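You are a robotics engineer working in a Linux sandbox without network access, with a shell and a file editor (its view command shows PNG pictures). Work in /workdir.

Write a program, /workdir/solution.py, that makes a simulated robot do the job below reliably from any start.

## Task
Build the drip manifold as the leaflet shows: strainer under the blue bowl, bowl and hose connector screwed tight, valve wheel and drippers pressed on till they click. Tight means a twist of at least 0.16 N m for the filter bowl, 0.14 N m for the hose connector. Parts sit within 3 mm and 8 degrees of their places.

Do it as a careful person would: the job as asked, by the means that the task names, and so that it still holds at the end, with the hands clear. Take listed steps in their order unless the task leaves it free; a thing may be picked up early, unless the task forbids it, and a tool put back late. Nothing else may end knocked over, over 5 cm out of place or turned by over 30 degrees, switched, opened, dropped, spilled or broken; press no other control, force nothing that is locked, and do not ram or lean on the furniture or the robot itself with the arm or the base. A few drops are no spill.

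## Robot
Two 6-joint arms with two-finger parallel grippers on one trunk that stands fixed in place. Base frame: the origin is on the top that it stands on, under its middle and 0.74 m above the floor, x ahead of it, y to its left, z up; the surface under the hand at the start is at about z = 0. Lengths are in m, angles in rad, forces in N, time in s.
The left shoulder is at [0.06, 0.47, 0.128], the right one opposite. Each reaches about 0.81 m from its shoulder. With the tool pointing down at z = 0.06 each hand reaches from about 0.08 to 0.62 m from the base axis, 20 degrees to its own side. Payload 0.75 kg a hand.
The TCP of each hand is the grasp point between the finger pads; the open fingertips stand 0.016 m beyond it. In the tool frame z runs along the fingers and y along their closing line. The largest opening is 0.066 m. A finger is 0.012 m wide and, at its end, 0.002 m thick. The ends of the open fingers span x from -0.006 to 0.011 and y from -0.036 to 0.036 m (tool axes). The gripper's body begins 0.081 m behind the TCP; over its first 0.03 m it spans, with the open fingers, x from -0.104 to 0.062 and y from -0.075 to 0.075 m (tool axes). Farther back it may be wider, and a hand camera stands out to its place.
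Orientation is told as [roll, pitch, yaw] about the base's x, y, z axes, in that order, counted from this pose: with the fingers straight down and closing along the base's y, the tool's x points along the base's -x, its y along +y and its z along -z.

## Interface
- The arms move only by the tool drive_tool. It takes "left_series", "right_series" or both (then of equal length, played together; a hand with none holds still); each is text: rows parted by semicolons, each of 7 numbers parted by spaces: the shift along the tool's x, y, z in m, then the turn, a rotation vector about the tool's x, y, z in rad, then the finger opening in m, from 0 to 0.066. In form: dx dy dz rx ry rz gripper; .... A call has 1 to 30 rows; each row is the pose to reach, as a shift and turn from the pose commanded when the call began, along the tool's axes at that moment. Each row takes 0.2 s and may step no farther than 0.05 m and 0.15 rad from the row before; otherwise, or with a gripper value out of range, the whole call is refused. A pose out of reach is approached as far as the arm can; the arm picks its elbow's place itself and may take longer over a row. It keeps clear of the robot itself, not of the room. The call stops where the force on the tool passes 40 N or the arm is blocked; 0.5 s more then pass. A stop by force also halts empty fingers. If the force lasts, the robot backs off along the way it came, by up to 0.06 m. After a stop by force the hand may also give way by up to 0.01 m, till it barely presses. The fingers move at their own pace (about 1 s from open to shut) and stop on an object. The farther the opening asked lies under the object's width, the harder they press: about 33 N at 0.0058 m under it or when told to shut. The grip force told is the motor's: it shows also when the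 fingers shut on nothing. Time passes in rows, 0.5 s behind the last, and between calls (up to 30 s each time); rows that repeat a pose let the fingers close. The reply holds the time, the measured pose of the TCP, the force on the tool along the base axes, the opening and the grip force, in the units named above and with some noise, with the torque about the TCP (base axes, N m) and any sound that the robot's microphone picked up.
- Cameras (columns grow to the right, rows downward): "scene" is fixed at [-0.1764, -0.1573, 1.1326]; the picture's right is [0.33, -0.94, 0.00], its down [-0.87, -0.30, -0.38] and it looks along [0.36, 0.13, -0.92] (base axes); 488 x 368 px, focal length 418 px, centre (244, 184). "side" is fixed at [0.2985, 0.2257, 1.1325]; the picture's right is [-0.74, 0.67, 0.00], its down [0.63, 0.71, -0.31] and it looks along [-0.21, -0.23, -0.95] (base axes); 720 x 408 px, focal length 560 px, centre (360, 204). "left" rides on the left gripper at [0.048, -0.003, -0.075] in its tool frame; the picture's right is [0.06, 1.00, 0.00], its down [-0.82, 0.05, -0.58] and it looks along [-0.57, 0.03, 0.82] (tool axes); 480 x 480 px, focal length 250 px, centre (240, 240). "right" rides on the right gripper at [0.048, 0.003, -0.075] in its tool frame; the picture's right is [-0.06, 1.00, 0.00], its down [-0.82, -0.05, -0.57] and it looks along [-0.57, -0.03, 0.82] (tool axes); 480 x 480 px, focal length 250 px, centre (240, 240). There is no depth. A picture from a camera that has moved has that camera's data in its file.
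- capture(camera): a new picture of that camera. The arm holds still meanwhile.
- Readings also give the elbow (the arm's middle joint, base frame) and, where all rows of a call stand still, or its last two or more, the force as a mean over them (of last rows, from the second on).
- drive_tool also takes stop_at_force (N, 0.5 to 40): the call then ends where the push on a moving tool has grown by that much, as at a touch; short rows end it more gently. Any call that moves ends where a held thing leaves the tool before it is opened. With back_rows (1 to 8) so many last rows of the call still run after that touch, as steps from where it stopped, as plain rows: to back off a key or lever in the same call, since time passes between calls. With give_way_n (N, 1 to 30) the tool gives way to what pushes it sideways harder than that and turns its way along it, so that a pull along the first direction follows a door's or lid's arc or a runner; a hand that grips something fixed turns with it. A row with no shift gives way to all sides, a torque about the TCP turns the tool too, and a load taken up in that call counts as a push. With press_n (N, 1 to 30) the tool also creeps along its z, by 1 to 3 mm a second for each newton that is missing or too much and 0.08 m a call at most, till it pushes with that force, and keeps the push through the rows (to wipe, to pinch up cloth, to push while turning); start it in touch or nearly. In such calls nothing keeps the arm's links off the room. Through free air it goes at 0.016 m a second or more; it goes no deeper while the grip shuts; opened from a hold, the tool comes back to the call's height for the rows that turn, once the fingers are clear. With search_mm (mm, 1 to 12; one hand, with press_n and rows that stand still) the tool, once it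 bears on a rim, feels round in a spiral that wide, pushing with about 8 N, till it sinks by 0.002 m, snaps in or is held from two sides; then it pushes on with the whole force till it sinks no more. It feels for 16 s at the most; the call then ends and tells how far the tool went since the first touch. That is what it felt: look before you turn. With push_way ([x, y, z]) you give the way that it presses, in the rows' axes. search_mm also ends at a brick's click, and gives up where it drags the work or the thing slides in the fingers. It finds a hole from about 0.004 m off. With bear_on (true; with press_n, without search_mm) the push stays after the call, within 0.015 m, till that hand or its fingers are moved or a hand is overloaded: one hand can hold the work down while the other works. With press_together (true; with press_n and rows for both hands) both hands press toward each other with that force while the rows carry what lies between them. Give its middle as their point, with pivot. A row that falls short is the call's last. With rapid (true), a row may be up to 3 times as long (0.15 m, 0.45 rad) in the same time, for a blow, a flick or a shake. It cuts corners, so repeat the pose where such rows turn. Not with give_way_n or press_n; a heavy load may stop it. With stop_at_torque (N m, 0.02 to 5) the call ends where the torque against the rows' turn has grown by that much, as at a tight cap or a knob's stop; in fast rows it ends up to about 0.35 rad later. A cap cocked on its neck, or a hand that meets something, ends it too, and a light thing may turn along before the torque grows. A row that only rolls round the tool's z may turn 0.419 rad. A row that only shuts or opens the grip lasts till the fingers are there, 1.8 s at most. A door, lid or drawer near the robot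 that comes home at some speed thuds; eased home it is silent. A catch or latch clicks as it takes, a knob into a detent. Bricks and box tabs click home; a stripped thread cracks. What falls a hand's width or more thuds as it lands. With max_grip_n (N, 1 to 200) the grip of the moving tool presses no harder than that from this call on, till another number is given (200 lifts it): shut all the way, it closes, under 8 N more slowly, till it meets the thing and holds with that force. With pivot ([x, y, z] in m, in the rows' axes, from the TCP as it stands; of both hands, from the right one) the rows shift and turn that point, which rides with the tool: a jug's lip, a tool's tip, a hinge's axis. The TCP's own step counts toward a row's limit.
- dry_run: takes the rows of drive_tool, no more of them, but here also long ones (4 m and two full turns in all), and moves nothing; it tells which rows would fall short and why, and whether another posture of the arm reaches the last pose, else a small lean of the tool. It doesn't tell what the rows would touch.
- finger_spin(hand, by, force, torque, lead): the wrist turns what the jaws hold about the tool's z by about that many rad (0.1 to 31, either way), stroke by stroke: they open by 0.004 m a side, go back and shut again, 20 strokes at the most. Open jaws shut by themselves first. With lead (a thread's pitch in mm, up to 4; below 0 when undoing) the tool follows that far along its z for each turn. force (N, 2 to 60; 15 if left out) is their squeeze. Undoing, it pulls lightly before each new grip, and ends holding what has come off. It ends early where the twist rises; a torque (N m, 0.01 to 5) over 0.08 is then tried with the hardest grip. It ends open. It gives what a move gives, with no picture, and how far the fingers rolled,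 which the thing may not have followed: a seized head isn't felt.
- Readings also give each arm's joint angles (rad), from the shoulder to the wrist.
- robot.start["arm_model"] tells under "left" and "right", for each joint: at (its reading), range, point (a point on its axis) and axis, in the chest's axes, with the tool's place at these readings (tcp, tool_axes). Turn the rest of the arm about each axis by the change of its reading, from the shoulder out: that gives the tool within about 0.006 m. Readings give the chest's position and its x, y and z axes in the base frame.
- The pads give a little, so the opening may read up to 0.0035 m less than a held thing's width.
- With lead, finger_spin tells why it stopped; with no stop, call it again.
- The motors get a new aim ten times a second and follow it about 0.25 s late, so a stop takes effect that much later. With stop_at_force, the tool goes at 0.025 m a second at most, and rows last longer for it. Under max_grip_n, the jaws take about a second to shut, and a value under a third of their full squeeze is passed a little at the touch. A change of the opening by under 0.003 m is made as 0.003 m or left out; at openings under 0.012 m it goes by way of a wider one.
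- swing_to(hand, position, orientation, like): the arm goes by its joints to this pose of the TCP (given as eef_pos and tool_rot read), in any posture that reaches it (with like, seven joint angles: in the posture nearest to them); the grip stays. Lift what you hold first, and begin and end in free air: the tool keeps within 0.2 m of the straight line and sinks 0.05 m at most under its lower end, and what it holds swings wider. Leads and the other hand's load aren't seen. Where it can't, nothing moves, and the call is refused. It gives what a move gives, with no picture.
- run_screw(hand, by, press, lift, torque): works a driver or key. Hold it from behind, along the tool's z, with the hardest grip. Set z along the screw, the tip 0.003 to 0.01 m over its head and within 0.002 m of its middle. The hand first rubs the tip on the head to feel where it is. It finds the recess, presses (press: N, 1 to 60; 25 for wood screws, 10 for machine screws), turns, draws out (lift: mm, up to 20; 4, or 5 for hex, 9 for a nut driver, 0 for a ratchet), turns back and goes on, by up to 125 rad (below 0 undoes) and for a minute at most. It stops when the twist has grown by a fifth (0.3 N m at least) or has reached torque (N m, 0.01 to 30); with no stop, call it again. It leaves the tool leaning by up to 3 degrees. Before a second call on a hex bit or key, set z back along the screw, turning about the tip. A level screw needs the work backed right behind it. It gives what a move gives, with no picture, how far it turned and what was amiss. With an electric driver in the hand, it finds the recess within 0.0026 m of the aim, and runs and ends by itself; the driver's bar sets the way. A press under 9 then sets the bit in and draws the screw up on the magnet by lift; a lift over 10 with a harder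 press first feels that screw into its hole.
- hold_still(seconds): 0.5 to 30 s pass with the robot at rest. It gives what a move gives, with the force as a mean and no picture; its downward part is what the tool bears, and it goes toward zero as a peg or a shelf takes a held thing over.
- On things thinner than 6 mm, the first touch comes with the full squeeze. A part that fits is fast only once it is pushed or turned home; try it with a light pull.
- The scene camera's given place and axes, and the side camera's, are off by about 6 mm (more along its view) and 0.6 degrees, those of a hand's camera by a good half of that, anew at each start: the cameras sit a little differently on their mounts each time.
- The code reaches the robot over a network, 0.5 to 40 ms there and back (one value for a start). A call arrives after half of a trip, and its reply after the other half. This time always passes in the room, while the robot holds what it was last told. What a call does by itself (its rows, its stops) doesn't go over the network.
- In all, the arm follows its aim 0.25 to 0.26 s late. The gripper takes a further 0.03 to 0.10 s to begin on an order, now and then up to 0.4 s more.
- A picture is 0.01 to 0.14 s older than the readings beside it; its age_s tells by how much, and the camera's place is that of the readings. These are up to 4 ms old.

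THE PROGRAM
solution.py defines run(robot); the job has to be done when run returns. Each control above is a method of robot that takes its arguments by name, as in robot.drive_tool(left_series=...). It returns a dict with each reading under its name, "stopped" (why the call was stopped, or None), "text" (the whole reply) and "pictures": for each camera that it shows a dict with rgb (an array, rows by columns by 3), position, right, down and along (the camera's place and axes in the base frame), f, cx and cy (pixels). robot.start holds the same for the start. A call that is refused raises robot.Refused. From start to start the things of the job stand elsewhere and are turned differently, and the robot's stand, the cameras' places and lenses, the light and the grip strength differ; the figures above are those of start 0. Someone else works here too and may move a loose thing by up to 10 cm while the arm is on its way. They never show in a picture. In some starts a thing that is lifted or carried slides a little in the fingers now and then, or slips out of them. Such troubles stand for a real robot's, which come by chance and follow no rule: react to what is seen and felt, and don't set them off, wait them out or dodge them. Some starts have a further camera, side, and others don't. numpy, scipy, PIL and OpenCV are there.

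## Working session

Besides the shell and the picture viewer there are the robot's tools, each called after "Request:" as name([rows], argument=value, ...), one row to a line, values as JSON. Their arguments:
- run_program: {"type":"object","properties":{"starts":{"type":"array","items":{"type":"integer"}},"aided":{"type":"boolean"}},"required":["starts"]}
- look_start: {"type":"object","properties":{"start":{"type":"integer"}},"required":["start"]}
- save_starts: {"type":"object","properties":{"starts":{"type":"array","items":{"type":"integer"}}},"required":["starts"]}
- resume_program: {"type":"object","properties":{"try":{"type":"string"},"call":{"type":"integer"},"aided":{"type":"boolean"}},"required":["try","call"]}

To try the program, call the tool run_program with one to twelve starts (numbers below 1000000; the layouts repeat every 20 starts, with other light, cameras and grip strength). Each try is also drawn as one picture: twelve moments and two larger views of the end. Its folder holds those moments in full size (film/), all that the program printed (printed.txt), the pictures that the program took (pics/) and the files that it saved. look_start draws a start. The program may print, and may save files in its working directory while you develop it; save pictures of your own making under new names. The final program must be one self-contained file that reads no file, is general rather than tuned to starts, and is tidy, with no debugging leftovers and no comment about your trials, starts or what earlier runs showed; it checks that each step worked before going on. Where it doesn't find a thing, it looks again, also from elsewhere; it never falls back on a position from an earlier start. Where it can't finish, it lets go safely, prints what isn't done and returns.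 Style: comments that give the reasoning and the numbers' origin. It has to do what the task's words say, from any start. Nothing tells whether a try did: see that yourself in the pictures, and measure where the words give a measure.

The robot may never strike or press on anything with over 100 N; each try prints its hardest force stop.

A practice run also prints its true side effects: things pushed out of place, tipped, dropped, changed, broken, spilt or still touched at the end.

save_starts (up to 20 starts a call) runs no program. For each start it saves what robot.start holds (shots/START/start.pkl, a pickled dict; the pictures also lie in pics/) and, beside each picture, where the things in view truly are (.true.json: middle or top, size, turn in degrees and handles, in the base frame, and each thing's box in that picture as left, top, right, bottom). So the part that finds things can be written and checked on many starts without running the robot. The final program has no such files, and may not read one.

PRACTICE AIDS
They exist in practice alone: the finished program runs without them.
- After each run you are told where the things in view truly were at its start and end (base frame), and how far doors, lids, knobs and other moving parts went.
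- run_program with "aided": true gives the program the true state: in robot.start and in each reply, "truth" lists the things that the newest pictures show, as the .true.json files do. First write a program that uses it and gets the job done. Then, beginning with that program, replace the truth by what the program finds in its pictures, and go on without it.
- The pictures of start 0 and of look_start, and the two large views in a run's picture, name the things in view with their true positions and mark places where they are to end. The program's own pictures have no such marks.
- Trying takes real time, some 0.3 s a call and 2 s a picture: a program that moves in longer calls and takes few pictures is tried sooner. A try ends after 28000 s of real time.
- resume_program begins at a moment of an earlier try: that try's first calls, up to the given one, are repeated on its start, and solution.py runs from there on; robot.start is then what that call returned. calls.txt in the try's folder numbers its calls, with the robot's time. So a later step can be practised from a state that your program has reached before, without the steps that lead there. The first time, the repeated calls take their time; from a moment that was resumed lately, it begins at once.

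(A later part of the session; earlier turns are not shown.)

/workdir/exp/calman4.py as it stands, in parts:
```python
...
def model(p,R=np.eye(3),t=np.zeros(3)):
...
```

```bash
mkdir -p /workdir/src && cd /workdir/src && cat > 00_head.py <<'E'
"""Builds the drip manifold of the leaflet with two soft arms and their cameras."""
import cv2
import numpy as np
from scipy.spatial.transform import Rotation

# ----------------------------------------------------------------------------------------------
# Geometry. A pose is a 4 x 4 matrix; a twist is a shift and then a turn, along the base axes.
# ----------------------------------------------------------------------------------------------

MM = 0.001
UP = np.array([0.0, 0.0, 1.0])
FINGERS_DOWN = np.diag([-1.0, 1.0, -1.0])  # the tool's axes at roll = pitch = yaw = 0


def unit(v):
    return v / (np.linalg.norm(v, axis=-1, keepdims=True) + 1e-12)


def wrapped(angle):
    return (angle + np.pi) % (2 * np.pi) - np.pi


def heading(v):
    return np.arctan2(v[1], v[0])


def turn(w):
    return cv2.Rodrigues(np.asarray(w, float))[0]


def rotvec(R):
    return Rotation.from_matrix(R).as_rotvec()


def frame(position=(0, 0, 0), axes=np.eye(3)):
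    T = np.eye(4)
    T[:3, :3], T[:3, 3] = axes, position
    return T


def inverse(T):
    return frame(-T[:3, 3] @ T[:3, :3], T[:3, :3].T)


def placed(T, points):
    return np.asarray(points) @ T[:3, :3].T + T[:3, 3]


def twisted(T, twist):
    return frame(T[:3, 3] + twist[:3], turn(twist[3:]) @ T[:3, :3])


def twist_to(A, B):
    return np.r_[B[:3, 3] - A[:3, 3], rotvec(B[:3, :3] @ A[:3, :3].T)]


def shifted(T, shift):
    return frame(T[:3, 3] + shift, T[:3, :3])


def tool_axes(yaw, lean=0.0):
    """Fingers down, the hand's camera looking toward yaw; lean swings the tips toward the camera."""
    return turn(yaw * UP) @ FINGERS_DOWN @ turn([0, lean, 0])
E
cat > 10_shapes.py <<'E'


# ----------------------------------------------------------------------------------------------
# Shapes, as stacks of cones and a few boxes. The sizes (mm) were measured by fitting these
# outlines to close pictures of the things from many sides.
# ----------------------------------------------------------------------------------------------

# Typical colours. Only their ratios are used, so the light and a camera's cast drop out.
COLOURS = dict(bench=(120, 155, 195), slab=(165, 165, 160), black=(48, 50, 56), valve=(140, 150, 163),
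               brass=(175, 145, 45), barb=(130, 140, 155), steel=(200, 203, 208), wood=(230, 200, 140),
               yellow=(215, 175, 40), mesh=(115, 115, 125), blue=(35, 85, 190), orange=(220, 110, 35),
               white=(225, 225, 225), red=(190, 35, 35), green=(35, 140, 65))
STUFF = {name: i for i, name in enumerate(COLOURS)}
DARK = 20  # added before taking logarithms, so that the grain of dark pixels does not count
LOG_COLOURS = np.log(np.array(list(COLOURS.values()), float) + DARK)


def lathe(stuff, outline, origin=(0, 0, 0), axis=UP):
    """Cones (origin, axis, z0, r0, z1, r1, stuff) through an outline of (height, radius) in mm."""
    return [np.r_[np.multiply(origin, MM), axis, np.multiply([*a, *b], MM), STUFF[stuff]]
            for a, b in zip(outline, outline[1:]) if b[0] > a[0]]


def box(stuff, middle, half):
    return np.multiply(middle, MM), np.multiply(half, MM), STUFF[stuff]


class Body:
    def __init__(self, name, cones=(), boxes=()):
        self.name = name
        self.cones = np.reshape(cones, (-1, 11))
        self.boxes = list(boxes)
        self.pose = None

    @property
    def position(self):
        return self.pose[:3, 3]

    @property
    def axis(self):
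        return self.pose[:3, 2]


# Places along the manifold (mm from the slab's middle, toward the drippers).
INLET, FILTER, VALVE, BARBS = -155.1, -90.4, -22.6, (32.1, 72.1, 112.1, 152.1)
SLAB_TOP, BOARD_TOP = 29.6, 9.0


def manifold_body():
    on_pipe, along = (0, 0, 45.7), (1, 0, 0)
    cones = lathe("black", [(INLET, 11.9), (167, 11.9), (169, 9.9)], on_pipe, along)
    boxes = [box("slab", (0, 0, SLAB_TOP / 2), (178.7, 48.9, SLAB_TOP / 2))]
    for clamp in (-126.3, 92.1):
        cones += lathe("steel", [(clamp - 5, 13.7), (clamp + 5, 13.7)], on_pipe, along)
        boxes.append(box("steel", (clamp, 0, SLAB_TOP + 0.5), (5, 32, 0.5)))
    for barb in BARBS:
        cones += lathe("black", [(45.7, 7.5), (62.6, 7.5)], (barb, 0, 0))
        cones += lathe("barb", [(62.6, 3), (70.8, 3), (71.8, 2.3)], (barb, 0, 0))
    cones += lathe("valve", [(SLAB_TOP, 15.8), (63.7, 15.8), (67.5, 6)], (VALVE, 0, 0))
    cones += lathe("brass", [(67.5, 3.8), (76.2, 3.8), (77.2, 3)], (VALVE, 0, 0))
    cones += lathe("black", [(SLAB_TOP, 21.5), (40, 22.7), (66.9, 22.7), (66.9, 16.9), (78.5, 16.9),
                             (80, 15.4)], (FILTER, 0, 0))
    cones += lathe("black", [(SLAB_TOP, 14.6), (67, 14.6), (67, 12), (77, 12), (78.5, 10.5)], (INLET, 0, 0))
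    return Body("manifold", cones, boxes)


def board_body():
    return Body("board", boxes=[box("wood", (0, 0, BOARD_TOP / 2), (129.2, 84.5, BOARD_TOP / 2))])


class Part(Body):
    """A round part. Its origin is the middle of its open foot, and z is its axis."""

    def __init__(self, name, colour, cones, grip, seat, rim):
        super().__init__(name, cones)
        self.colour = colour
        self.height = self.cones[:, 8].max()
        self.radius = self.cones[:, [7, 9]].max()
        self.grip_height, self.grip_width = np.multiply(grip, MM)  # where the fingertips take it
        self.seat = np.multiply([seat[0], 0, seat[1]], MM)  # its foot when home, on the manifold
        self.rim = rim * MM  # height of the top of what it goes onto
        self.state = "loose"


def parts_in_order():
    """The leaflet's steps; from the valve outward it shows the drippers red, green, green, red."""
    strainer = (lathe("yellow", [(0, 10.9), (12.4, 10.9)]) + lathe("mesh", [(12.4, 10.9), (24.3, 10.9)])
                + lathe("yellow", [(24.3, 10.9), (30.3, 10.9)]) + lathe("mesh", [(30.3, 10.9), (42.2, 10.9)])
                + lathe("yellow", [(42.2, 10.9), (54.7, 10.9), (56, 9.6)]))
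    bowl = lathe("blue", [(0, 22.1), (17.4, 22.1), (17.4, 21.4), (58.1, 21.4), (64, 18.2)])
    connector = lathe("orange", [(0, 16.5), (15.8, 16.5), (21, 8.4), (28, 8.4), (28, 7.9), (39.6, 7.9),
                                 (42, 6.7)])
    wheel = lathe("white", [(0, 15.5), (15.8, 15.5), (18, 13.8)])
    dripper = [(0, 8.9), (5.3, 9.7), (12.1, 9.7), (14.8, 8.4), (14.8, 3), (21.9, 3), (25, 2)]
    parts = [Part("strainer", "yellow", strainer, (36, 22), (FILTER, 68), 80),
             Part("filter bowl", "blue", bowl, (40, 43), (FILTER, 67), 80),
             Part("hose connector", "orange", connector, (5, 33), (INLET, 67), 78.5),
             Part("valve wheel", "white", wheel, (5, 31), (VALVE, 68), 77.2)]
    for barb, colour in zip(BARBS, ("red", "green", "green", "red")):
        parts.append(Part(colour + " dripper", colour, lathe(colour, dripper), (5, 19.5), (barb, 63), 71.8))
    return parts


# Corners of a finger's outline in the tool frame, y counted from its pad: along the front edge to
# the tip, across the tip, and back along the rear edge. Triangulated in the hand cameras' pictures.
FINGER = MM * np.array([(19.0, 24.9, -35.7), (8.96, 2.52, 14.77), (11.4, 0.16, 16.35), (-1.08, -0.05, 16.0),
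                        (-12.94, 3.25, -16.76), (-25.3, 6.71, -50.8)])
FINGER_TIP = 0.016  # beyond the TCP
FULLY_OPEN = 0.066
E
cat > 20_vision.py <<'E'


# ----------------------------------------------------------------------------------------------
# Vision: predict the outlines of known shapes in a picture, and move the shapes (or the camera)
# till the outlines lie on the picture's edges.
# ----------------------------------------------------------------------------------------------

class View:
    """A picture and the pose of its camera (x right, y down, z along the view)."""

    def __init__(self, picture):
        self.rgb = picture["rgb"]
        self.focal = picture["f"]
        self.centre = np.array([picture["cx"], picture["cy"]]) - 0.5  # pixels count from their middles
        axes = np.stack([picture["right"], picture["down"], picture["along"]], 1)
        self.pose = frame(picture["position"], Rotation.from_matrix(axes).as_matrix())
        self.smooth = cv2.GaussianBlur(self.rgb.astype(np.float32), (0, 0), 0.6)
        self.hidden = np.zeros(self.rgb.shape[:2], np.uint8)
        self.slope_cache = {}

    def local(self, points):
        return (points - self.pose[:3, 3]) @ self.pose[:3, :3]

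    def pixels(self, points):
        p = self.local(points)
        return self.centre + self.focal * p[..., :2] / np.maximum(p[..., 2:], 1e-3)

    def rays(self, pixels):
        flat = (pixels - self.centre) / self.focal
        return unit(np.concatenate([flat, np.ones_like(flat[..., :1])], -1) @ self.pose[:3, :3].T)

    def on_level(self, pixels, height):
        rays = self.rays(pixels)
        return self.pose[:3, 3] + rays * (height - self.pose[2, 3]) / np.minimum(rays[..., 2:], -1e-3)

    def shows(self, points, border=4):
        uv = self.pixels(points)
        size = np.array(self.rgb.shape[1::-1])
        inside = (self.local(points)[..., 2] > 0.02) & ((uv > border) & (uv < size - 1 - border)).all(-1)
        index = np.clip(uv.round().astype(int), 0, size - 1)
        return inside & (self.hidden[index[..., 1], index[..., 0]] == 0)

    def flow(self, points, pivot):
        """Pixels that the points move for each unit of a twist about the pivot: n x 2 x 6."""
        p = self.local(points)
        R = self.pose[:3, :3]
        shift = self.focal / p[:, 2, None, None] * (R.T[:2] - (p[:, :2] / p[:, 2:])[..., None] * R[:, 2])
        return np.concatenate([shift, np.cross((points - pivot)[:, None], shift)], 2)

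    def slopes(self, blur):
        """Gradients of the log colours, scaled so that a step edge gives its own height."""
        if blur not in self.slope_cache:
            log = cv2.GaussianBlur(np.log(self.smooth + DARK), (0, 0), blur)
            both = np.concatenate([np.gradient(log, axis=1), np.gradient(log, axis=0)], 2)
            self.slope_cache[blur] = both * (2.5 * blur + 1) * (self.hidden[..., None] == 0)
        return self.slope_cache[blur]

    def hide_fingers(self, tool, opening):
        """Masks each finger, and its knuckle, which stands out over the front edge."""
        front, tip, heel = FINGER[0], FINGER[2], FINGER[5]
        knuckle = MM * np.array([(21.8, 5, -38), (21.8, 31, -38)])
        beyond = [(0, 0.1, -0.06), (-0.04, 0.006, -0.07)]
        for side in (1, -1):
            for outline in ([front, tip + (0, 0.0015, 0), tip, FINGER[3], heel, beyond[1], beyond[0]],
                            [*knuckle, beyond[0], beyond[1]]):
                corners = (np.array(outline) + (0, opening / 2, 0)) * (1, side, 1)
                cv2.fillPoly(self.hidden, [self.pixels(placed(tool, corners)).round().astype(np.int32)], 1)
        self.hidden = cv2.dilate(self.hidden, np.ones((7, 7), np.uint8))


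def solids(bodies):
    """The bodies' cones and boxes in the base frame, each with the index of its body."""
    cones, boxes = [np.zeros((0, 12))], []
    for i, body in enumerate(bodies):
        c, R = body.cones, body.pose[:3, :3]
        cones.append(np.c_[placed(body.pose, c[:, :3]), c[:, 3:6] @ R.T, c[:, 6:], np.full(len(c), i)])
        boxes += [(R, placed(body.pose, middle), half, stuff, i) for middle, half, stuff in body.boxes]
    return np.vstack(cones), boxes


def cast(eye, rays, cones, boxes):
    """Distance, stuff and body of what each ray meets first; the bench is body -1."""
    miss = 99.0
    hits = [np.where(rays[:, 2] < -1e-3, eye[2] / np.maximum(-rays[:, 2], 1e-3), miss - 1)[:, None]]
    with np.errstate(all="ignore"):
        offset, axis = eye - cones[:, :3], cones[:, 3:6]
        z0, r0, z1, r1 = cones[:, 6:10].T
        eye_z, ray_z = (offset * axis).sum(1), rays @ axis.T
        # Squared distance from the axis along the ray: a t^2 + 2 b t + c.
        a, b, c = 1 - ray_z ** 2, rays @ offset.T - eye_z * ray_z, (offset ** 2).sum(1) - eye_z ** 2
        taper = (r1 - r0) / (z1 - z0)
        eye_r = r0 + taper * (eye_z - z0)
        a2, b2 = a - (taper * ray_z) ** 2, b - eye_r * taper * ray_z
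        t = (-b2 - np.sqrt(b2 ** 2 - a2 * (c - eye_r ** 2))) / a2
        z = eye_z + t * ray_z
        nearest = np.where((z >= z0) & (z <= z1) & (t > 0), t, miss)
        for z, r in ((z0, r0), (z1, r1)):
            t = (z - eye_z) / ray_z
            nearest = np.where((t > 0) & (t < nearest) & ((a * t + 2 * b) * t + c <= r * r), t, nearest)
        hits.append(nearest)
        for R, middle, half, _, _ in boxes:
            start, way = (eye - middle) @ R, rays @ R
            t1, t2 = (-half - start) / way, (half - start) / way
            enter, leave = np.minimum(t1, t2).max(1), np.maximum(t1, t2).min(1)
            hits.append(np.where((enter < leave) & (enter > 0), enter, miss)[:, None])
    hits = np.hstack(hits)
    first = hits.argmin(1)
    stuff = np.r_[STUFF["bench"], cones[:, 10], [b[3] for b in boxes]].astype(int)
    owner = np.r_[-1, cones[:, 11], [b[4] for b in boxes]].astype(int)
    return hits[np.arange(len(rays)), first], stuff[first], owner[first]


def creases(eye, cones, boxes, step):
    """Points and tangents on everything that could show as an edge: rims, flanks and box edges."""
    found, last_rim = [], None

    def add(points, tangents, owner):
        found.append(np.c_[points, np.broadcast_to(tangents, points.shape), np.full(len(points), owner)])

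    def spread(n):
        return (np.arange(n)[:, None] + 0.5) / max(n, 1)

    for cone in cones:
        origin, axis, (z0, r0, z1, r1), owner = cone[:3], cone[3:6], cone[6:10], cone[11]
        eye_z = (eye - origin) @ axis
        to_eye = eye - origin - eye_z * axis
        near, side = unit(to_eye), np.cross(axis, unit(to_eye))
        for z, r in ((z0, r0), (z1, r1)):
            if last_rim != (*origin, z, r):
                last_rim = (*origin, z, r)
                angle = 2 * np.pi * spread(max(16, int(2 * np.pi * r / step)))
                cos, sin = np.cos(angle), np.sin(angle)
                add(origin + z * axis + r * (cos * near + sin * side), cos * side - sin * near, owner)
        taper = (r1 - r0) / (z1 - z0)
        cos = np.clip((r0 + taper * (eye_z - z0)) / (np.linalg.norm(to_eye) + 1e-9), -1, 1)
        u = spread(int(np.ceil((z1 - z0) / step / 1.5)))
        for sin in np.sqrt(1 - cos ** 2) * np.array([-1, 1]):
            out = cos * near + sin * side
            add(origin + (z0 + u * (z1 - z0)) * axis + (r0 + u * (r1 - r0)) * out, axis + taper * out, owner)
    for R, middle, half, stuff, owner in boxes:
        for k in range(3):
            u = 2 * spread(int(half[k] / step)) - 1
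            for signs in ((1, 1), (1, -1), (-1, 1), (-1, -1)):
                corners = np.roll(np.c_[u, np.tile(signs, (len(u), 1))], k, axis=1)
                if stuff == STUFF["slab"]:  # its foot is lost in its own shadow
                    corners = corners[corners[:, 2] > -1]
                add(middle + (corners * half) @ R.T, R[:, k], owner)
    found = np.vstack(found)
    return found[:, :3], unit(found[:, 3:6]), found[:, 6].astype(int)


class Edges:
    """Points of an outline, with the change of log colour expected along each one's normal."""

    def __init__(self, view, points, tangents, owner):
        self.points, self.owner = points, owner
        self.pixels = view.pixels(points)
        along = unit(view.pixels(points + 1e-4 * tangents) - self.pixels)
        self.normals = np.c_[-along[:, 1], along[:, 0]]
        self.weights = np.zeros((len(points), 3))

    def keep(self, which):
        for name, values in vars(self).items():
            setattr(self, name, values[which])

    def expect(self, before, after):
        """Weights that turn the expected change into 1. Where the hues differ, brightness counts
        little, because shading and shadows change it."""
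        change = LOG_COLOURS[after] - LOG_COLOURS[before]
        grey = change.mean(1, keepdims=True)
        hue = change - grey
        weights = hue + grey * np.where(np.linalg.norm(hue, axis=1, keepdims=True) > 0.25, 0.1, 1)
        self.weights = weights / (weights * change).sum(1, keepdims=True)


def outline(view, bodies, others=(), step=0.002):
    """The edges of the bodies that the view should show; the others only hide things."""
    eye = view.pose[:3, 3]
    points, tangents, owner = creases(eye, *solids(bodies), step)
    seen = view.shows(points)
    edges = Edges(view, points[seen], tangents[seen], owner[seen])
    # An edge is usable where the stuff changes right at it and then stays so for 2 px either way.
    probes = edges.pixels + np.array([-0.15, 0.15, -2, 2])[:, None, None] * edges.normals
    distance, stuff, _ = cast(eye, view.rays(probes.reshape(-1, 2)), *solids([*bodies, *others]))
    distance, stuff = distance.reshape(4, -1), stuff.reshape(4, -1)
    in_front = np.abs(distance[:2].min(0) - np.linalg.norm(edges.points - eye, axis=1)) < 0.004
    usable = in_front & (stuff[0] != stuff[1]) & (stuff[0] == stuff[2]) & (stuff[1] == stuff[3])
    edges.keep(usable)
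    edges.expect(stuff[0, usable], stuff[1, usable])
    return edges


def finger_outline(view, tool, opening):
    points, tangents = [], []
    for side in (1, -1):
        corners = placed(tool, (FINGER + (0, opening / 2, 0)) * (1, side, 1))
        for i, start, end, n in ((0, 0.45, 0.97, 22), (2, 0.25, 0.85, 8), (3, 0.04, 0.96, 16),
                                 (4, 0.04, 0.85, 16)):
            way = corners[i + 1] - corners[i]
            points.append(corners[i] + np.linspace(start, end, n)[:, None] * way)
            tangents.append(np.tile(side * unit(way), (n, 1)))
    points = np.vstack(points)
    edges = Edges(view, points, np.vstack(tangents), np.zeros(len(points), int))
    edges.expect(np.full(len(points), STUFF["black"]), np.full(len(points), STUFF["steel"]))
    return edges


def measure(view, edges, reach):
    """How far along its normal (px) the best matching edge lies from each point; NaN for none."""
    along = np.arange(-reach - 2, reach + 2.01, 0.5)
    line = edges.pixels[:, None] + along[:, None] * edges.normals[:, None]
    sideways = edges.normals[:, None, ::-1] * (1, -1)
    colours = np.mean([cv2.remap(view.smooth, (line + k * sideways).astype(np.float32), None, cv2.INTER_LINEAR,
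                                 borderMode=cv2.BORDER_REPLICATE) for k in (-1, 0, 1)], 0)
    log = np.log(colours + DARK)
    match, along = ((log[:, 4:] - log[:, :-4]) * edges.weights[:, None]).sum(2), along[2:-2]
    peak = np.pad((match[:, 1:-1] >= match[:, :-2]) & (match[:, 1:-1] > match[:, 2:]), ((0, 0), (1, 1)))
    score = np.where(peak & (match > 0.15), np.minimum(match, 0.8) * np.exp(-0.8 * (along / reach) ** 2), 0)
    best = score.argmax(1)
    # Logarithms pull an edge toward its dark side, so its exact place comes from the plain colours.
    index = np.clip(best[:, None] + np.arange(-2, 7), 0, colours.shape[1] - 1)
    near = np.take_along_axis(colours, index[..., None], 1)
    rise = np.maximum((np.diff(near, axis=1) * (near[:, -1:] - near[:, :1])).sum(2), 0) ** 2 + 1e-9
    offset = along[best] + rise @ (0.5 * np.arange(8) - 1.75) / rise.sum(1)
    return np.where(score.max(1) > 0, offset, np.nan)


def rough_guesses(view, edges, flow, count):
    """Searches the unknowns (each of unit spread) for values that lay the edges onto the picture's:
    a swarm of guesses, of which the best are scattered ever less on an ever sharper picture."""
    rng = np.random.default_rng(0)
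    some = rng.permutation(len(flow))[:160]
    flow = flow[some].reshape(-1, flow.shape[2])
    weights = (edges.normals[some, :, None] * edges.weights[some, None]).reshape(-1, 6).astype(np.float32)
    _, spread, basis = np.linalg.svd(flow / np.sqrt(len(some)), full_matrices=False)
    basis, spread = basis[spread > 0.2], spread[spread > 0.2]
    swarm = 1.2 * rng.standard_normal((2400, len(spread)))
    for blur in (5, 3, 3, 2, 1.2):
        pixels = edges.pixels[some] + (swarm @ basis @ flow.T).reshape(len(swarm), -1, 2)
        u, v = np.clip(pixels.round().astype(int), 0, np.array(view.rgb.shape[1::-1]) - 1).transpose(2, 0, 1)
        match = np.clip(np.einsum("gnc,nc->gn", view.slopes(blur)[v, u], weights), 0, 0.7).mean(1)
        best = swarm[np.argsort(0.002 * (swarm ** 2).sum(1) - match)[:40]]
        scatter = np.minimum(0.5, 0.7 * blur / spread) * rng.random((1000, 1))
        swarm = np.vstack([best, np.tile(best, (25, 1)) + scatter * rng.standard_normal((1000, len(spread)))])
    guesses = []
    for guess in best:
        if len(guesses) < count and all(np.linalg.norm((guess - g) * spread) > 4 for g in guesses):
            guesses.append(guess)
    return [guess @ basis for guess in guesses]


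class Fit:
    """Moves bodies, or the view itself, till the outline lies on the picture's edges.

    movers: bodies in the order of the outline's owners, and then perhaps the view.
    spread: their stacked twists for one standard deviation of each unknown.
    """
    EDGE_NOISE = 2.0  # px; one point is good to 0.3 px, but its neighbours share its error

    def __init__(self, view, movers, spread, predict, tries=2):
        self.view, self.movers, self.spread, self.predict = view, movers, spread, predict
        self.before = [mover.pose for mover in movers]
        nothing = np.zeros(spread.shape[1])
        edges, flow = self.linearised(nothing)
        results = [self.refined(nothing, (5, 3, 2))]
        unsure = len(flow) > 10 and np.sqrt((flow ** 2).sum((1, 2)).mean()) > 3
        if unsure and tries and results[0][2].mean() < 0.8:
            results += [self.refined(guess, (6, 4, 3, 2)) for guess in rough_guesses(view, edges, flow, tries)]
        self.values, self.covariance, self.good, self.edges = max(
            results, key=lambda r: r[2].sum() * r[2].sum() / (len(r[2]) + 1) - 0.5 * r[0] @ r[0])
        self.apply(self.values)

    def apply(self, values):
        for mover, pose, twist in zip(self.movers, self.before, (self.spread @ values).reshape(-1, 6)):
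            mover.pose = twisted(pose, twist)

    def undo(self):
        self.apply(0 * self.values)

    def linearised(self, values):
        self.apply(values)
        edges = self.predict()
        flows = []
        for i, mover in enumerate(self.movers):
            share = -1 if mover is self.view else (edges.owner == i)[:, None, None]
            flows.append(share * self.view.flow(edges.points, mover.pose[:3, 3]))
        return edges, np.concatenate(flows, 2) @ self.spread

    def refined(self, values, reaches):
        information = prior = np.eye(len(values))
        for reach in reaches:
            edges, flow = self.linearised(values)
            if not len(flow):
                return values, prior, np.zeros(0, bool), edges
            offset = measure(self.view, edges, reach)
            found = ~np.isnan(offset)
            slope, offset = np.einsum("ni,nik->nk", edges.normals, flow), np.nan_to_num(offset)
            step = 0 * values
            for scale in np.geomspace(0.7 * reach, max(0.5, 0.2 * reach), 6):  # outliers fade out
                weight = found / (self.EDGE_NOISE * (1 + ((offset - slope @ step) / scale) ** 2)) ** 2
                information = prior + slope.T @ (weight[:, None] * slope)
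                step = np.linalg.solve(information, slope.T @ (weight * offset) - values)
            values = values + step
        return values, np.linalg.inv(information), found & (np.abs(offset - slope @ step) < 1.2), edges

    def matches(self, owner=None):
        """How many of the expected edge points were found, and what share of them that is."""
        good = self.good if owner is None else self.good[self.edges.owner == owner]
        return int(good.sum()), good.sum() / max(len(good), 1)
E
cat > 30_arm.py <<'E'


# ----------------------------------------------------------------------------------------------
# An arm: where its hand truly is, and how to bring it somewhere in spite of friction.
# ----------------------------------------------------------------------------------------------

JOINTS = [0, 1, 3, 4, 5, 6]  # the readings list seven joints, of which the third is fixed

# Spread of what the readings don't know of an arm. The task gives "some millimetres and 2 to 6
# degrees"; comparing camera poses with readings shows most of that to be offsets of the joints.
ARM_ERRORS = np.r_[0.02, 0.02, 0.02, 0.04, 0.035, 0.03,  # joint offsets
                   0.004, 0.004, 0.004, 0.008, 0.008,  # shift and tilt of the foot
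                   0.0004, 0.0004, 0.0004, 0.005, 0.005, 0.003,  # what is left of the camera's mount
                   0.03, 0.03, 0.03]  # sag of shoulder, elbow and wrist for each m of overhang
PLAY = np.r_[[0.0004] * 3, [0.003] * 3]  # what that model leaves from one pose to the next


class Chain:
    """The arm's kinematics, as robot.start gives them."""

    def __init__(self, model, chest):
        self.zero = np.array(model["at"])[JOINTS]
        self.limits = np.array(model["range"])[JOINTS]
        self.points = placed(chest, np.array(model["point"])[JOINTS])
        self.axes = unit(np.array(model["axis"])[JOINTS] @ chest[:3, :3].T)
        self.tool = chest @ frame(model["tcp"], Rotation.from_matrix(np.transpose(model["tool_axes"])).as_matrix())
        self.shoulder = self.points[1]

    def forward(self, q):
        """The tool's pose, and a point on each joint's axis and that axis."""
        R, t = np.eye(3), np.zeros(3)
        points, axes = np.empty((6, 3)), np.empty((6, 3))
        for j in range(6):
            points[j], axes[j] = R @ self.points[j] + t, R @ self.axes[j]
            R = R @ turn(self.axes[j] * (q[j] - self.zero[j]))
            t = points[j] - R @ self.points[j]
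        return frame(t, R) @ self.tool, points, axes

    def jacobian(self, q):
        tool, points, axes = self.forward(q)
        return np.vstack([np.cross(axes, tool[:3, 3] - points).T, axes.T])


class Arm:
    # A joint rests anywhere in a band round its aim (aim less reading, rad). The band's middle is
    # the sag; its width is the friction, measured in slow sweeps and learnt anew at each reversal.
    SAG = np.array([0, -0.0115, -0.0065, 0, 0, 0])
    FRICTION = np.array([0.007, 0.022, 0.018, 0.010, 0.012, 0.010])

    def __init__(self, robot, side):
        self.robot, self.side = robot, side
        start = robot.start
        chest = frame(start["chest position"], Rotation.from_matrix(np.transpose(start["chest axes"])).as_matrix())
        self.chain = Chain(start["arm_model"][side], chest)
        self.errors = np.zeros(len(ARM_ERRORS))
        self.bias = np.zeros(6)  # what the last picture showed beyond the model
        self.mount = None  # the camera in the tool frame
        self.friction = self.FRICTION.copy()
        self.held = None
        self.read(start)
        self.aim = self.q + self.SAG
        self.opening = FULLY_OPEN

    def read(self, reply):
        self.reply = reply
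        self.width = reply[self.side + "_width"]
        axes = Rotation.from_euler("xyz", reply[self.side + "_tool_rot"]).as_matrix() @ FINGERS_DOWN
        self.reading = frame(reply[self.side + "_eef_pos"], axes)
        # The pose is told more finely than the joint angles are.
        self.q = np.array(reply[self.side + "_joint angles"])[JOINTS]
        gap = twist_to(self.chain.forward(self.q)[0], self.reading)
        self.q = self.q + np.linalg.lstsq(self.chain.jacobian(self.q), gap, rcond=0.01)[0]

    def modelled(self, q, errors=None):
        errors = self.errors if errors is None else errors
        tool, points, axes = self.chain.forward(q)
        overhang = -np.cross(axes, placed(tool, (0, 0, -0.11)) - points)[:, 2]
        true_q = q + errors[:6]
        true_q[[1, 2, 4]] += errors[17:] * overhang[[1, 2, 4]]
        foot = frame(self.chain.shoulder)
        foot = twisted(foot, np.r_[errors[6:11], 0]) @ inverse(foot)
        return foot @ self.chain.forward(true_q)[0] @ twisted(np.eye(4), errors[11:17])

    def pose_at(self, q):
        return twisted(self.modelled(q), self.bias)

    @property
    def pose(self):
        return self.pose_at(self.q)

    def joints_for(self, pose, near=None):
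        """The readings at which the hand truly has this pose, or None if it is out of reach."""
        if near is None:  # elbow up, facing the place, wrist turned the short way
            facing = heading(pose[:3, 3] - 0.2 * pose[:3, 2] - self.chain.shoulder)
            near = np.array([facing, 0, 1.9, 0, 1.25, wrapped(facing - heading(pose[:3, 1]) + np.pi / 2)])
        q = np.array(near)
        for _ in range(25):
            gap = twist_to(self.pose_at(q), pose)
            if np.abs(gap).max() < 2e-5:
                inside = (q > self.chain.limits[:, 0] + 0.06) & (q < self.chain.limits[:, 1] - 0.06)
                return q if inside.all() else None
            step = np.linalg.lstsq(self.chain.jacobian(q), gap, rcond=1e-3)[0]
            q += step / max(1, np.abs(step).max() / 0.5)
        return None

    def send(self, aims, **options):
        """One drive_tool call through these joint aims, with the present opening."""
        start = inverse(self.chain.forward(self.aim)[0])
        rows = []
        for aim in aims:
            step = start @ self.chain.forward(aim)[0]
            rows.append(" ".join(f"{v:.6f}" for v in (*step[:3, 3], *rotvec(step[:3, :3]), self.opening)))
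        reply = self.robot.drive_tool(**{self.side + "_series": "; ".join(rows)}, **options)
        self.aim = np.array(aims[-1])
        self.read(reply)
        if "commanded pose is now the measured one" in reply["text"]:
            self.aim = self.q.copy()
        return reply

    def follow(self, path, **options):
        """Drives through joint angles, a row each. Each joint's aim leads by its friction."""
        path = np.vstack([self.q, path])
        start_lead = lead = self.aim - self.q - self.SAG
        anchor, aims = path[0], []
        for q in path[1:]:
            # Under 0.4 mrad (0.15 mm at the hand) a joint is left where it sticks. The last
            # tenth of the friction is left out, since a joint that overshoots must turn back.
            moves = np.abs(q - anchor) > 0.0004
            edge = np.sign(q - anchor) * self.friction / 2
            wanted = np.where(np.abs(edge - lead) > 0.2 * self.friction, 0.8 * edge, lead)
            lead, anchor = np.where(moves, wanted, lead), np.where(moves, q, anchor)
            aims.append(anchor + self.SAG + lead)
        reply = self.send(aims, **options)
        moved = self.q - path[0]
        lead_now = self.aim - self.q - self.SAG
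        way = np.sign(lead)
        slid = (np.abs(moved) > 0.0008) | (np.ptp(path, axis=0) > 0.02)
        reversed_ = slid & (start_lead * way < -0.35 * self.friction) & (np.abs(path - path[0]).max() < 0.15)
        return reply, way, slid, reversed_, np.abs(lead_now - start_lead)

    def free_move(self, path, **options):
        reply, way, slid, reversed_, swing = self.follow(path, **options)
        if not reply["stopped"]:
            learnt = np.clip(0.5 * (self.friction + swing), 0.3 * self.FRICTION, 3 * self.FRICTION)
            self.friction = np.where(reversed_, learnt, self.friction)
            lead = np.clip(self.aim - self.q - self.SAG, -self.friction / 2, self.friction / 2)
            self.aim = self.q + self.SAG + np.where(slid, way * self.friction / 2, lead)
        return reply
E
cat > ../build.sh <<'E'
#!/bin/bash
# build.sh [extra files]: concatenates the modules into solution.py
cd /workdir; cat src/[0-9]*.py "$@" > solution.py; python3 -m py_compile solution.py && wc -l solution.py
E
chmod +x ../build.sh; cd ..; python3 - <<'E'
import pickle,json,glob
for s in range(20):
    o=pickle.load(open(f'shots/{s}/start.pkl','rb'))
    print(s,o['chest position'],o['chest axes'][2],o['arm_model']['left']['point'][1],o['arm_model']['right']['point'][1],list(o['pictures']))
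E
```

```text
0 [-0.0, -0.0001, 0.128] [0.0, 0.0, 1.0] [0.06, 0.47, 0.0] [0.06, -0.47, 0.0] ['scene', 'right', 'left', 'side']
1 [-0.0002, 0.0001, 0.1282] [0.0, 0.0, 1.0] [0.06, 0.47, 0.0] [0.06, -0.47, 0.0] ['scene', 'right', 'left', 'side']
2 [-0.0001, 0.0, 0.128] [0.0, 0.0, 1.0] [0.06, 0.47, 0.0] [0.06, -0.47, 0.0] ['scene', 'right', 'left', 'side']
3 [0.0002, -0.0001, 0.1282] [0.0, 0.0, 1.0] [0.06, 0.47, 0.0] [0.06, -0.47, 0.0] ['scene', 'right', 'left', 'side']
4 [0.0001, 0.0, 0.128] [0.0, 0.0, 1.0] [0.06, 0.47, 0.0] [0.06, -0.47, 0.0] ['scene', 'right', 'left', 'side']
5 [0.0003, 0.0, 0.1279] [0.0, 0.0, 1.0] [0.06, 0.47, 0.0] [0.06, -0.47, 0.0] ['scene', 'right', 'left', 'side']
6 [0.0001, -0.0, 0.1281] [0.0, 0.0, 1.0] [0.06, 0.47, 0.0] [0.06, -0.47, 0.0] ['scene', 'right', 'left', 'side']
7 [-0.0001, -0.0, 0.128] [0.0, 0.0, 1.0] [0.06, 0.47, 0.0] [0.06, -0.47, 0.0] ['scene', 'right', 'left', 'side']
8 [0.0001, -0.0001, 0.1279] [0.0, 0.0, 1.0] [0.06, 0.47, 0.0] [0.06, -0.47, 0.0] ['scene', 'right', 'left', 'side']
9 [0.0001, 0.0, 0.128] [0.0, 0.0, 1.0] [0.06, 0.47, 0.0] [0.06, -0.47, 0.0] ['scene', 'right', 'left', 'side']
10 [-0.0, -0.0, 0.128] [0.0, 0.0, 1.0] [0.06, 0.47, 0.0] [0.06, -0.47, 0.0] ['scene', 'right', 'left', 'side']
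11 [0.0, -0.0001, 0.128] [0.0, 0.0, 1.0] [0.06, 0.47, 0.0] [0.06, -0.47, 0.0] ['scene', 'right', 'left', 'side']
12 [0.0001, -0.0001, 0.1279] [0.0, 0.0, 1.0] [0.06, 0.47, 0.0] [0.06, -0.47, 0.0] ['scene', 'right', 'left', 'side']
13 [0.0, -0.0001, 0.1282] [0.0, 0.0, 1.0] [0.06, 0.47, 0.0] [0.06, -0.47, 0.0] ['scene', 'right', 'left', 'side']
14 [0.0001, -0.0002, 0.1279] [0.0, 0.0, 1.0] [0.06, 0.47, 0.0] [0.06, -0.47, 0.0] ['scene', 'right', 'left', 'side']
15 [0.0001, 0.0001, 0.1282] [0.0, 0.0, 1.0] [0.06, 0.47, 0.0] [0.06, -0.47, 0.0] ['scene', 'right', 'left', 'side']
16 [-0.0, -0.0001, 0.1279] [0.0, 0.0, 1.0] [0.06, 0.47, 0.0] [0.06, -0.47, 0.0] ['scene', 'right', 'left', 'side']
17 [0.0001, 0.0001, 0.128] [0.0, 0.0, 1.0] [0.06, 0.47, 0.0] [0.06, -0.47, 0.0] ['scene', 'right', 'left', 'side']
18 [0.0, -0.0001, 0.1278] [0.0, 0.0, 1.0] [0.06, 0.47, 0.0] [0.06, -0.47, 0.0] ['scene', 'right', 'left', 'side']
19 [-0.0001, 0.0001, 0.1279] [0.0, 0.0, 1.0] [0.06, 0.47, 0.0] [0.06, -0.47, 0.0] ['scene', 'right', 'left', 'side']
```

```bash
cd /workdir/src && python3 - <<'E'
s=open('30_arm.py').read()
i=s.index('    def follow(self, path')
s=s[:i]+'''    def follow(self, path, free=True, **options):
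        """Drives through joint angles, a row each, with each joint's aim leading by its friction.
        A free move, which touches nothing, also shows where in its band each joint now rests."""
        start = anchor = self.q
        start_lead = lead = self.aim - self.q - self.SAG
        aims = []
        for q in path:
            # Under 0.4 mrad (0.15 mm at the hand) a joint is left where it sticks. The last tenth
            # of the friction is left out, because a joint that overshoots has to turn back again.
            moves = np.abs(q - anchor) > 0.0004
            edge = np.sign(q - anchor) * self.friction / 2
            lead = np.where(moves & (np.abs(edge - lead) > 0.2 * self.friction), 0.8 * edge, lead)
            anchor = np.where(moves, q, anchor)
            aims.append(anchor + self.SAG + lead)
        reply = self.send(aims, **options)
        if free and not reply["stopped"]:
            travel = np.abs(path - start).max(0)
            slid = (np.abs(self.q - start) > 0.0005) | (travel > 0.02)
            stuck = ~slid & (travel > 0.0008)
            edge, rest = np.sign(lead) * self.friction / 2, self.aim - self.q - self.SAG
            # Over a long way the sag changes too much to tell the friction from it.
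            crossed = slid & (start_lead * np.sign(lead) < -0.45 * self.friction) & (travel.max() < 0.15)
            friction = np.where(crossed, (self.friction + np.abs(rest - start_lead)) / 2, self.friction)
            self.friction = np.clip(friction * np.where(stuck, 1.1, 1), 0.3 * self.FRICTION, 3 * self.FRICTION)
            rest = np.clip(rest, -self.friction / 2, self.friction / 2)
            rest = np.where(slid, np.sign(lead) * self.friction / 2, np.where(stuck, edge / 2, rest))
            self.aim = self.q + self.SAG + rest
        return reply

    def line_to(self, pose, step):
        """Joint angles along the straight line to a pose, easing in and out; None if it leaves the reach."""
        start = self.pose
        twist = twist_to(start, pose)
        rows = int(np.ceil(1.5 * max(np.linalg.norm(twist[:3]) / step, np.linalg.norm(twist[3:]) / 0.1, 0.1)))
        path = [self.q]
        for u in np.linspace(0, 1, rows + 1)[1:]:
            path.append(self.joints_for(twisted(start, twist * u * u * (3 - 2 * u)), path[-1]))
            if path[-1] is None:
                return None
        return np.array(path[1:] + path[-1:])  # the last row twice, to come to rest

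    def run(self, path, **options):
        for first in range(0, len(path), 30):
            reply = self.follow(path[first:first + 30], **options)
            if reply["stopped"]:
                break
        return reply

    def glide(self, pose, step=0.025, **options):
        return self.run(self.line_to(pose, step), **options)

    def miss(self, pose):
        """How far the fingertips are from a pose; a degree counts as much as 0.9 mm."""
        twist = twist_to(self.pose, pose)
        return max(np.linalg.norm(twist[:3]), 0.05 * np.linalg.norm(twist[3:]))

    def settle(self, pose, within=0.0004, step=0.025):
        for _ in range(6):
            if self.miss(pose) < within:
                break
            self.glide(pose, step)
        return self.miss(pose)

    def jaws(self, opening, **options):
        self.opening = opening
        return self.send([self.aim], **options)
'''
open('30_arm.py','w').write(s)
E
cat > 40_world.py <<'E'


# ----------------------------------------------------------------------------------------------
# What is known of the bench. One Kalman filter holds both arms' errors and the places of the
# manifold and the board; each hand picture that shows one of the two improves all of them.
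# ----------------------------------------------------------------------------------------------

class World:
    def __init__(self, robot):
        self.robot = robot
        self.arms = [Arm(robot, "left"), Arm(robot, "right")]
        self.manifold, self.board = self.fixtures = manifold_body(), board_body()
        self.parts = parts_in_order()
        # Square root of the covariance: the arms' errors, then x, y and yaw of each fixture.
        self.spread = np.diag(np.r_[ARM_ERRORS, ARM_ERRORS, [0.015, 0.015, 0.05] * 2])
        for arm in self.arms:
            self.find_mount(arm, robot.start["pictures"][arm.side])

    def find_mount(self, arm, picture):
        """The camera sits some mm off its given place; the fingers' outline in its picture tells where."""
        view = View(picture)
        view.pose = inverse(arm.reading) @ view.pose
        spread = np.diag([0.0035, 0.003, 0.005, 0.004, 0.003, 0.004])
        fit = Fit(view, [view], spread, lambda: finger_outline(view, np.eye(4), arm.width), tries=3)
        arm.mount = view.pose
        return fit.matches()[1]

    def bodies(self):
        for arm in self.arms:
            if arm.held:
                arm.held.pose = arm.pose @ arm.held.in_hand
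        return [body for body in (*self.fixtures, *self.parts) if body.pose is not None]

    def look(self, arm):
        """Takes a hand picture and corrects the arm by it; view.located tells whether that worked."""
        view = View(self.robot.capture(camera=arm.side)["pictures"][arm.side])
        return self.register(arm, view)

    def register(self, arm, view):
        tool = arm.modelled(arm.q)
        view.pose = tool @ arm.mount
        view.hide_fingers(tool, arm.width)
        n = len(ARM_ERRORS)
        own = self.arms.index(arm) * n + np.arange(n)
        # Twists of manifold, board and camera for each unknown of the filter and of this pose's play.
        effect = np.zeros((18, len(self.spread) + 6))
        effect[[0, 1, 5, 6, 7, 11], 2 * n + np.arange(6)] = 1
        for i, nudge in zip(own, 1e-5 * np.eye(n)):
            effect[12:, i] = twist_to(view.pose, arm.modelled(arm.q, arm.errors + nudge) @ arm.mount) / 1e-5
        effect[12:, -6:] = np.eye(6)
        effect[12:15, -3:] = np.cross(np.eye(3), view.pose[:3, 3] - tool[:3, 3]).T
        spread = np.c_[effect[:, :-6] @ self.spread, effect[:, -6:] * PLAY]

        def predict():
            if arm.held:
                arm.held.pose = view.pose @ inverse(arm.mount) @ arm.held.in_hand
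            return outline(view, self.fixtures, others)

        others = self.bodies()[2:]
        fit = view.fit = Fit(view, [*self.fixtures, view], spread, predict)
        count, share = fit.matches()
        view.located = count >= 30 and share > 0.55
        if view.located:
            change = self.spread @ fit.values[:-6]
            for i, each in enumerate(self.arms):
                each.errors = each.errors + change[i * n:(i + 1) * n]
            self.spread = self.spread @ np.linalg.cholesky(fit.covariance[:-6, :-6])
            arm.bias = twist_to(arm.modelled(arm.q), view.pose @ inverse(arm.mount))
        else:
            fit.undo()
            arm.bias = np.zeros(6)
        return view

    def fit_part(self, view, part, spread, tries=2):
        others = [body for body in self.bodies() if body is not part]
        return Fit(view, [part], spread, lambda: outline(view, [part], others, 0.0012), tries)

    def see_standing(self, view, part, doubt):
        fit = self.fit_part(view, part, np.eye(6)[:, :3] * (doubt, doubt, 0.0003))
        return fit

    def see_held(self, view, arm):
        part, tool = arm.held, arm.pose
        self.bodies()
        x, y, z = tool[:3, :3].T
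        arm_of = part.position - placed(tool, (0, 0, FINGER_TIP - 0.003))
        spread = np.c_[np.r_[x, 0 * x] * 0.002, np.r_[y, 0 * y] * 0.0005, np.r_[z, 0 * z] * 0.002,
                       np.r_[np.cross(y, arm_of), y] * 0.05, np.r_[np.cross(x, arm_of), x] * 0.02]
        others = [body for body in self.bodies() if body is not part]
        fit = Fit(view, [part], spread, lambda: outline(view, [part], others, 0.0012))
        part.in_hand = inverse(tool) @ part.pose
        return fit
E
cat > ../exp/dbg.py <<'E'


# ======== experiment helpers
import pickle, time
np.set_printoptions(suppress=True, linewidth=200, precision=2)
class Logged:
    def __init__(s, r):
        s._r = r; s.start = r.start; s.Refused = r.Refused; s.log = [('start', {}, r.start)]; s.truth = r.start.get('truth')
    def __getattr__(s, n):
        def f(**kw):
            o = getattr(s._r, n)(**kw); s.log.append((n, kw, o))
            if o.get('truth'): s.truth = o['truth']
            return o
        return f
    def save(s): pickle.dump(s.log, open('log.pkl', 'wb'))
NPIC = [0]
def draw(view, fits, name, k=2):
    im = cv2.resize(((view.rgb / 255.) ** .7 * 255).astype(np.uint8), None, fx=k, fy=k, interpolation=cv2.INTER_CUBIC)
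    m = cv2.resize(view.hidden, None, fx=k, fy=k, interpolation=cv2.INTER_NEAREST)
    cv2.drawContours(im, cv2.findContours(m, cv2.RETR_LIST, cv2.CHAIN_APPROX_SIMPLE)[0], -1, (255, 255, 0), 1)
    for f in fits:
        for p, g in zip(view.pixels(f.edges.points), f.good):
            cv2.circle(im, tuple(((p + 0.5) * k * 16 - 8).astype(int)), 16, (0, 255, 0) if g else (255, 0, 0), -1, cv2.LINE_AA, 4)
    NPIC[0] += 1
    cv2.imwrite(f'd{NPIC[0]:03d}_{name}.jpg', im[..., ::-1])
def seed_truth(w, truth, boardpose):
    used = []
    for t in truth:
        if t['name'] == 'drip manifold': w.manifold.pose = frame([*t['centre'][:2], 0], turn(np.radians(t['yaw']) * UP))
        for p in w.parts:
            if p.name == t['name'] and p.pose is None:
                p.pose = frame([*t['centre'][:2], t['foot_top_z'][0]]); break
    w.board.pose = frame([*boardpose[:2], 0], turn(boardpose[2] * UP))
def tell(r, name):
    return [(t['centre'], t['tilt'], t['yaw'], t['foot_top_z']) for t in r.truth if t['name'] == name]
def state(a, tag=''):
    o = a.reply; s = a.side; P = a.pose
    print(f"{tag} t={o['clock']:.1f} p", P[:3, 3] * 1000, 'z', np.degrees(P[:2, 2]), 'F', o[s + '_wrist_force'], 'M', o[s + '_moment'], 'w', o[s + '_width'], o[s + '_gripper_force'], o['stopped'])
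def extra(o):
    return ' | '.join(l for l in o['text'].split('\n') if not l.startswith(('left_', 'right_', 'clock', 'chest')))
def inhand(p): 
    T = p.in_hand
    return f'foot {T[:3, 3] * 1000} axis {np.degrees(T[:2, 2])}'
E
cd ..; cat src/[0-9]*.py exp/dbg.py > exp/lib.py; cat > exp/t1.py <<'E'
import sys; sys.path.insert(0,'/workdir/exp')
from lib import *
import os; os.makedirs('/workdir/tmp',exist_ok=True); os.chdir('/workdir/tmp')
class R: pass
for s in range(0):
    r=R(); r.start=pickle.load(open(f'/workdir/shots/{s}/start.pkl','rb')); t=time.time(); w=World(r)
    print(s,[ (round(w.find_mount(a,r.start['pictures'][a.side]),2), a.mount[:3,3]*1000) for a in w.arms],time.time()-t)
for run in ('003','005'):
    L=pickle.load(open(f'/workdir/runs/{run}_start0/log.pkl','rb'))
    r=R(); r.start=L[0][2]; w=World(r); seed_truth(w,r.start['truth'],(0.103,0.201,1.497))
    print([a.mount[:3,3]*1000 for a in w.arms])
    w.manifold.pose=twisted(w.manifold.pose,np.r_[.008,-.01,0,0,0,.03])
    for i,(n,k,o) in enumerate(L):
        if 'left_eef_pos' in o:
            for a in w.arms: a.read(o)
        elif k['camera'] in('left','right') and (run=='003' or i>30):
            a=w.arms[k['camera']=='right']; t=time.time()
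            v=w.register(a,View(o['pictures'][a.side]))
            print(i,a.side,v.located,v.fit.matches(0)[0],v.fit.matches(1)[0],round(v.fit.matches()[1],2),a.bias[:3]*1000,np.degrees(a.bias[3:]),w.manifold.position[:2]*1000,w.board.position[:2]*1000,round(time.time()-t,2))
            draw(v,[v.fit],str(i))
E
python3 exp/t1.py
```

```text
[array([ 46.72,  -0.4 , -77.57]), array([ 46.05,   2.15, -77.77])]
3 right True 555 90 0.88 [ 0.01 -0.06 -0.14] [-0.    0.03  0.  ] [ 157.6 -170.5] [100.99 203.39] 0.7
5 right True 633 144 0.92 [0.02 0.06 0.05] [ 0.02  0.01 -0.03] [ 157.29 -171.17] [ 99.66 202.24] 0.23
7 right True 512 152 0.93 [0.03 0.04 0.03] [-0.   -0.04 -0.03] [ 157.09 -171.88] [ 98.83 201.3 ] 0.18
9 right True 316 142 0.89 [ 0.05 -0.04 -0.01] [ 0.   -0.02  0.06] [ 157.16 -171.92] [ 98.32 201.13] 0.16
11 right True 240 114 0.97 [-0.03 -0.35  0.  ] [-0.04  0.    0.02] [ 156.88 -171.56] [ 98.11 201.47] 0.1
13 right True 362 0 0.87 [ 0.07 -0.13 -0.04] [-0.04 -0.07 -0.  ] [ 156.88 -172.01] [ 98.44 201.06] 0.08
15 right True 381 0 0.86 [ 0.07 -0.16 -0.13] [-0.03 -0.05 -0.06] [ 156.85 -172.04] [ 98.37 201.03] 0.09
17 right True 327 32 0.89 [-0.01 -0.37  0.07] [-0.03  0.02 -0.02] [ 156.78 -171.72] [ 98.19 201.14] 0.09
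21 left True 407 122 0.85 [-0.    0.01 -0.02] [ 0.01 -0.    0.  ] [ 157.77 -171.97] [100.58 201.14] 0.44
23 left True 272 118 0.82 [ 0.01 -0.06  0.03] [ 0.08 -0.01 -0.02] [ 157.57 -171.67] [ 99.93 201.42] 0.15
25 left True 254 74 0.81 [-0.05 -0.1   0.03] [ 0.05  0.03 -0.03] [ 157.13 -171.17] [ 98.59 201.83] 0.14
27 left True 270 76 0.78 [-0.04 -0.11  0.11] [ 0.    0.   -0.03] [ 157.54 -171.29] [ 99.51 201.82] 0.15
29 left True 229 108 0.79 [ 0.01 -0.18  0.03] [-0.01 -0.02 -0.03] [ 157.67 -171.33] [ 99.83 201.85] 0.17
[array([ 46.72,  -0.4 , -77.57]), array([ 46.05,   2.15, -77.77])]
31 left True 0 145 1.0 [ 0.    0.03 -0.02] [ 0.01  0.   -0.01] [ 168. -183.] [101.21 202.83] 0.18
33 left True 5 103 0.83 [-0.07 -0.08  0.06] [-0.02  0.02 -0.02] [ 170.03 -183.23] [ 99.52 202.91] 0.05
35 left True 103 111 0.78 [0.   0.06 0.04] [-0.07 -0.02  0.05] [ 162.79 -175.03] [100.64 201.84] 0.24
37 left True 35 65 0.65 [-0.08 -0.01  0.18] [-0.01 -0.01  0.  ] [ 163.46 -175.57] [101.84 201.56] 0.19
39 left True 0 73 1.0 [ 0.03 -0.08  0.13] [-0.02 -0.03 -0.01] [ 163.35 -175.32] [102.09 201.91] 0.04
41 left True 0 127 1.0 [ 0.06 -0.19 -0.1 ] [-0.06  0.   -0.03] [ 163.28 -175.41] [102.28 201.73] 0.05
43 left True 0 75 0.99 [ 0.03 -0.11 -0.05] [-0.03  0.   -0.04] [ 163.3  -175.39] [102.23 201.65] 0.04
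45 left True 10 99 0.93 [ 0.06  0.02 -0.04] [ 0.01 -0.01  0.01] [ 163.35 -175.22] [102.17 201.73] 0.05
47 left True 0 98 0.99 [ 0.04  0.07 -0.01] [ 0.02 -0.01 -0.01] [ 163.37 -175.24] [102.17 201.74] 0.04
49 left True 0 98 1.0 [0.02 0.14 0.03] [ 0.05 -0.    0.02] [ 163.42 -175.45] [102.18 201.6 ] 0.05
51 left True 0 154 1.0 [-0.15  0.03  0.04] [0.   0.05 0.04] [ 163.4  -175.45] [102.11 201.62] 0.05
53 left True 0 96 1.0 [-0.11  0.03  0.01] [ 0.04  0.04 -0.01] [ 163.36 -175.39] [102.12 201.68] 0.04
55 left True 0 102 1.0 [-0.22  0.02 -0.05] [0.   0.03 0.05] [ 163.44 -175.19] [102.26 201.89] 0.05
```

```bash
cd /workdir; cat > exp/e4.py <<'E'
def look(w,a,tag,part=None,doubt=0.004):
    v=w.look(a); fits=[v.fit]; s=''
    if a.held:
        f=w.see_held(v,a); fits.append(f); s=f'held {f.matches()} {inhand(a.held)} foot at {a.held.position*1000}'
    elif part is not None:
        f=w.see_standing(v,part,doubt); fits.append(f); s=f'part {f.matches()} {part.position*1000}'
    print('look',tag,v.located,v.fit.matches()[0],round(v.fit.matches()[1],2),'bias',a.bias[:3]*1000,s)
    draw(v,fits,tag); return v
def settle(a,T,tag,within=0.0004,step=0.025):
    out=[]
    for i in range(6):
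        if a.miss(T)<within: break
        a.glide(T,step); out.append(round(a.miss(T)*1000,2))
    print('settle',tag,out,'fr',a.friction*1000)
def seat_pose(w,p): return placed(w.manifold.pose,p.seat)
def run(robot):
    r=Logged(robot)
    try: body(r)
    finally: r.save()
def body(r):
    w=World(r); seed_truth(w,r.truth,(0.103,0.201,1.497)); a=w.arms[0]; p=w.parts[2]
    a.glide(frame((0.17,0.15,0.2),tool_axes(-1.3,0.0)),0.035); look(w,a,'s1')
    a.glide(frame((0.17,0.02,0.16),tool_axes(-1.5,0.0)),0.035); look(w,a,'s2')
    R=tool_axes(-1.64)
    T=frame(p.position+(0,0,0.085),R); settle(a,T,'hover',0.002); look(w,a,'hover',p)
    T=frame(p.position+(0,0,0.05),R); settle(a,T,'low',0.001); look(w,a,'low',p,0.002)
    T=frame(p.position+(0,0,p.grip_height+FINGER_TIP),R); settle(a,T,'grip'); look(w,a,'grip',p,0.002)
    state(a,'before'); o=a.jaws(0.0); state(a,'gripped'); print(extra(o))
    p.in_hand=inverse(a.pose)@p.pose; a.held=p; print(inhand(p)); look(w,a,'gripped'); print(tell(r,p.name))
    a.glide(shifted(a.pose,(0,0,0.03))); state(a,'lift'); look(w,a,'lift'); print(tell(r,p.name))
    a.glide(shifted(a.pose,(0,0,0.06)))
    R=tool_axes(heading(-w.manifold.pose[:3,0])+np.pi)
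    def over(h):
        s=seat_pose(w,p); s[2]=p.rim+h
        return frame(s-R@p.in_hand[:3,3],R)
    settle(a,over(0.02),'over',0.002); look(w,a,'over20'); print(tell(r,p.name))
    settle(a,over(0.008),'over8',0.0005); look(w,a,'over8')
    settle(a,over(0.003),'over3',0.0004); look(w,a,'over3'); print(tell(r,p.name))
    for h in (0.0,-0.002,-0.004,-0.006,-0.008):
        o=a.glide(over(h),free=False); w.bodies(); state(a,f'h={h}'); print('   foot',(p.position-seat_pose(w,p))*1000,extra(o))
    look(w,a,'down'); print(tell(r,p.name))
    o=r.finger_spin(hand='left',by=1.5,force=15,lead=2); a.read(o); state(a,'spin'); print(o['text'])
    a.held=None; look(w,a,'spun'); print(tell(r,p.name))
    for i in range(3):
        o=r.finger_spin(hand='left',by=6,force=15,lead=2,torque=0.2); a.read(o); state(a,'spin'); print(extra(o),a.q)
        look(w,a,'spun'); print(tell(r,p.name))
E
./build.sh exp/dbg.py exp/e4.py
```

```text
847 solution.py
```

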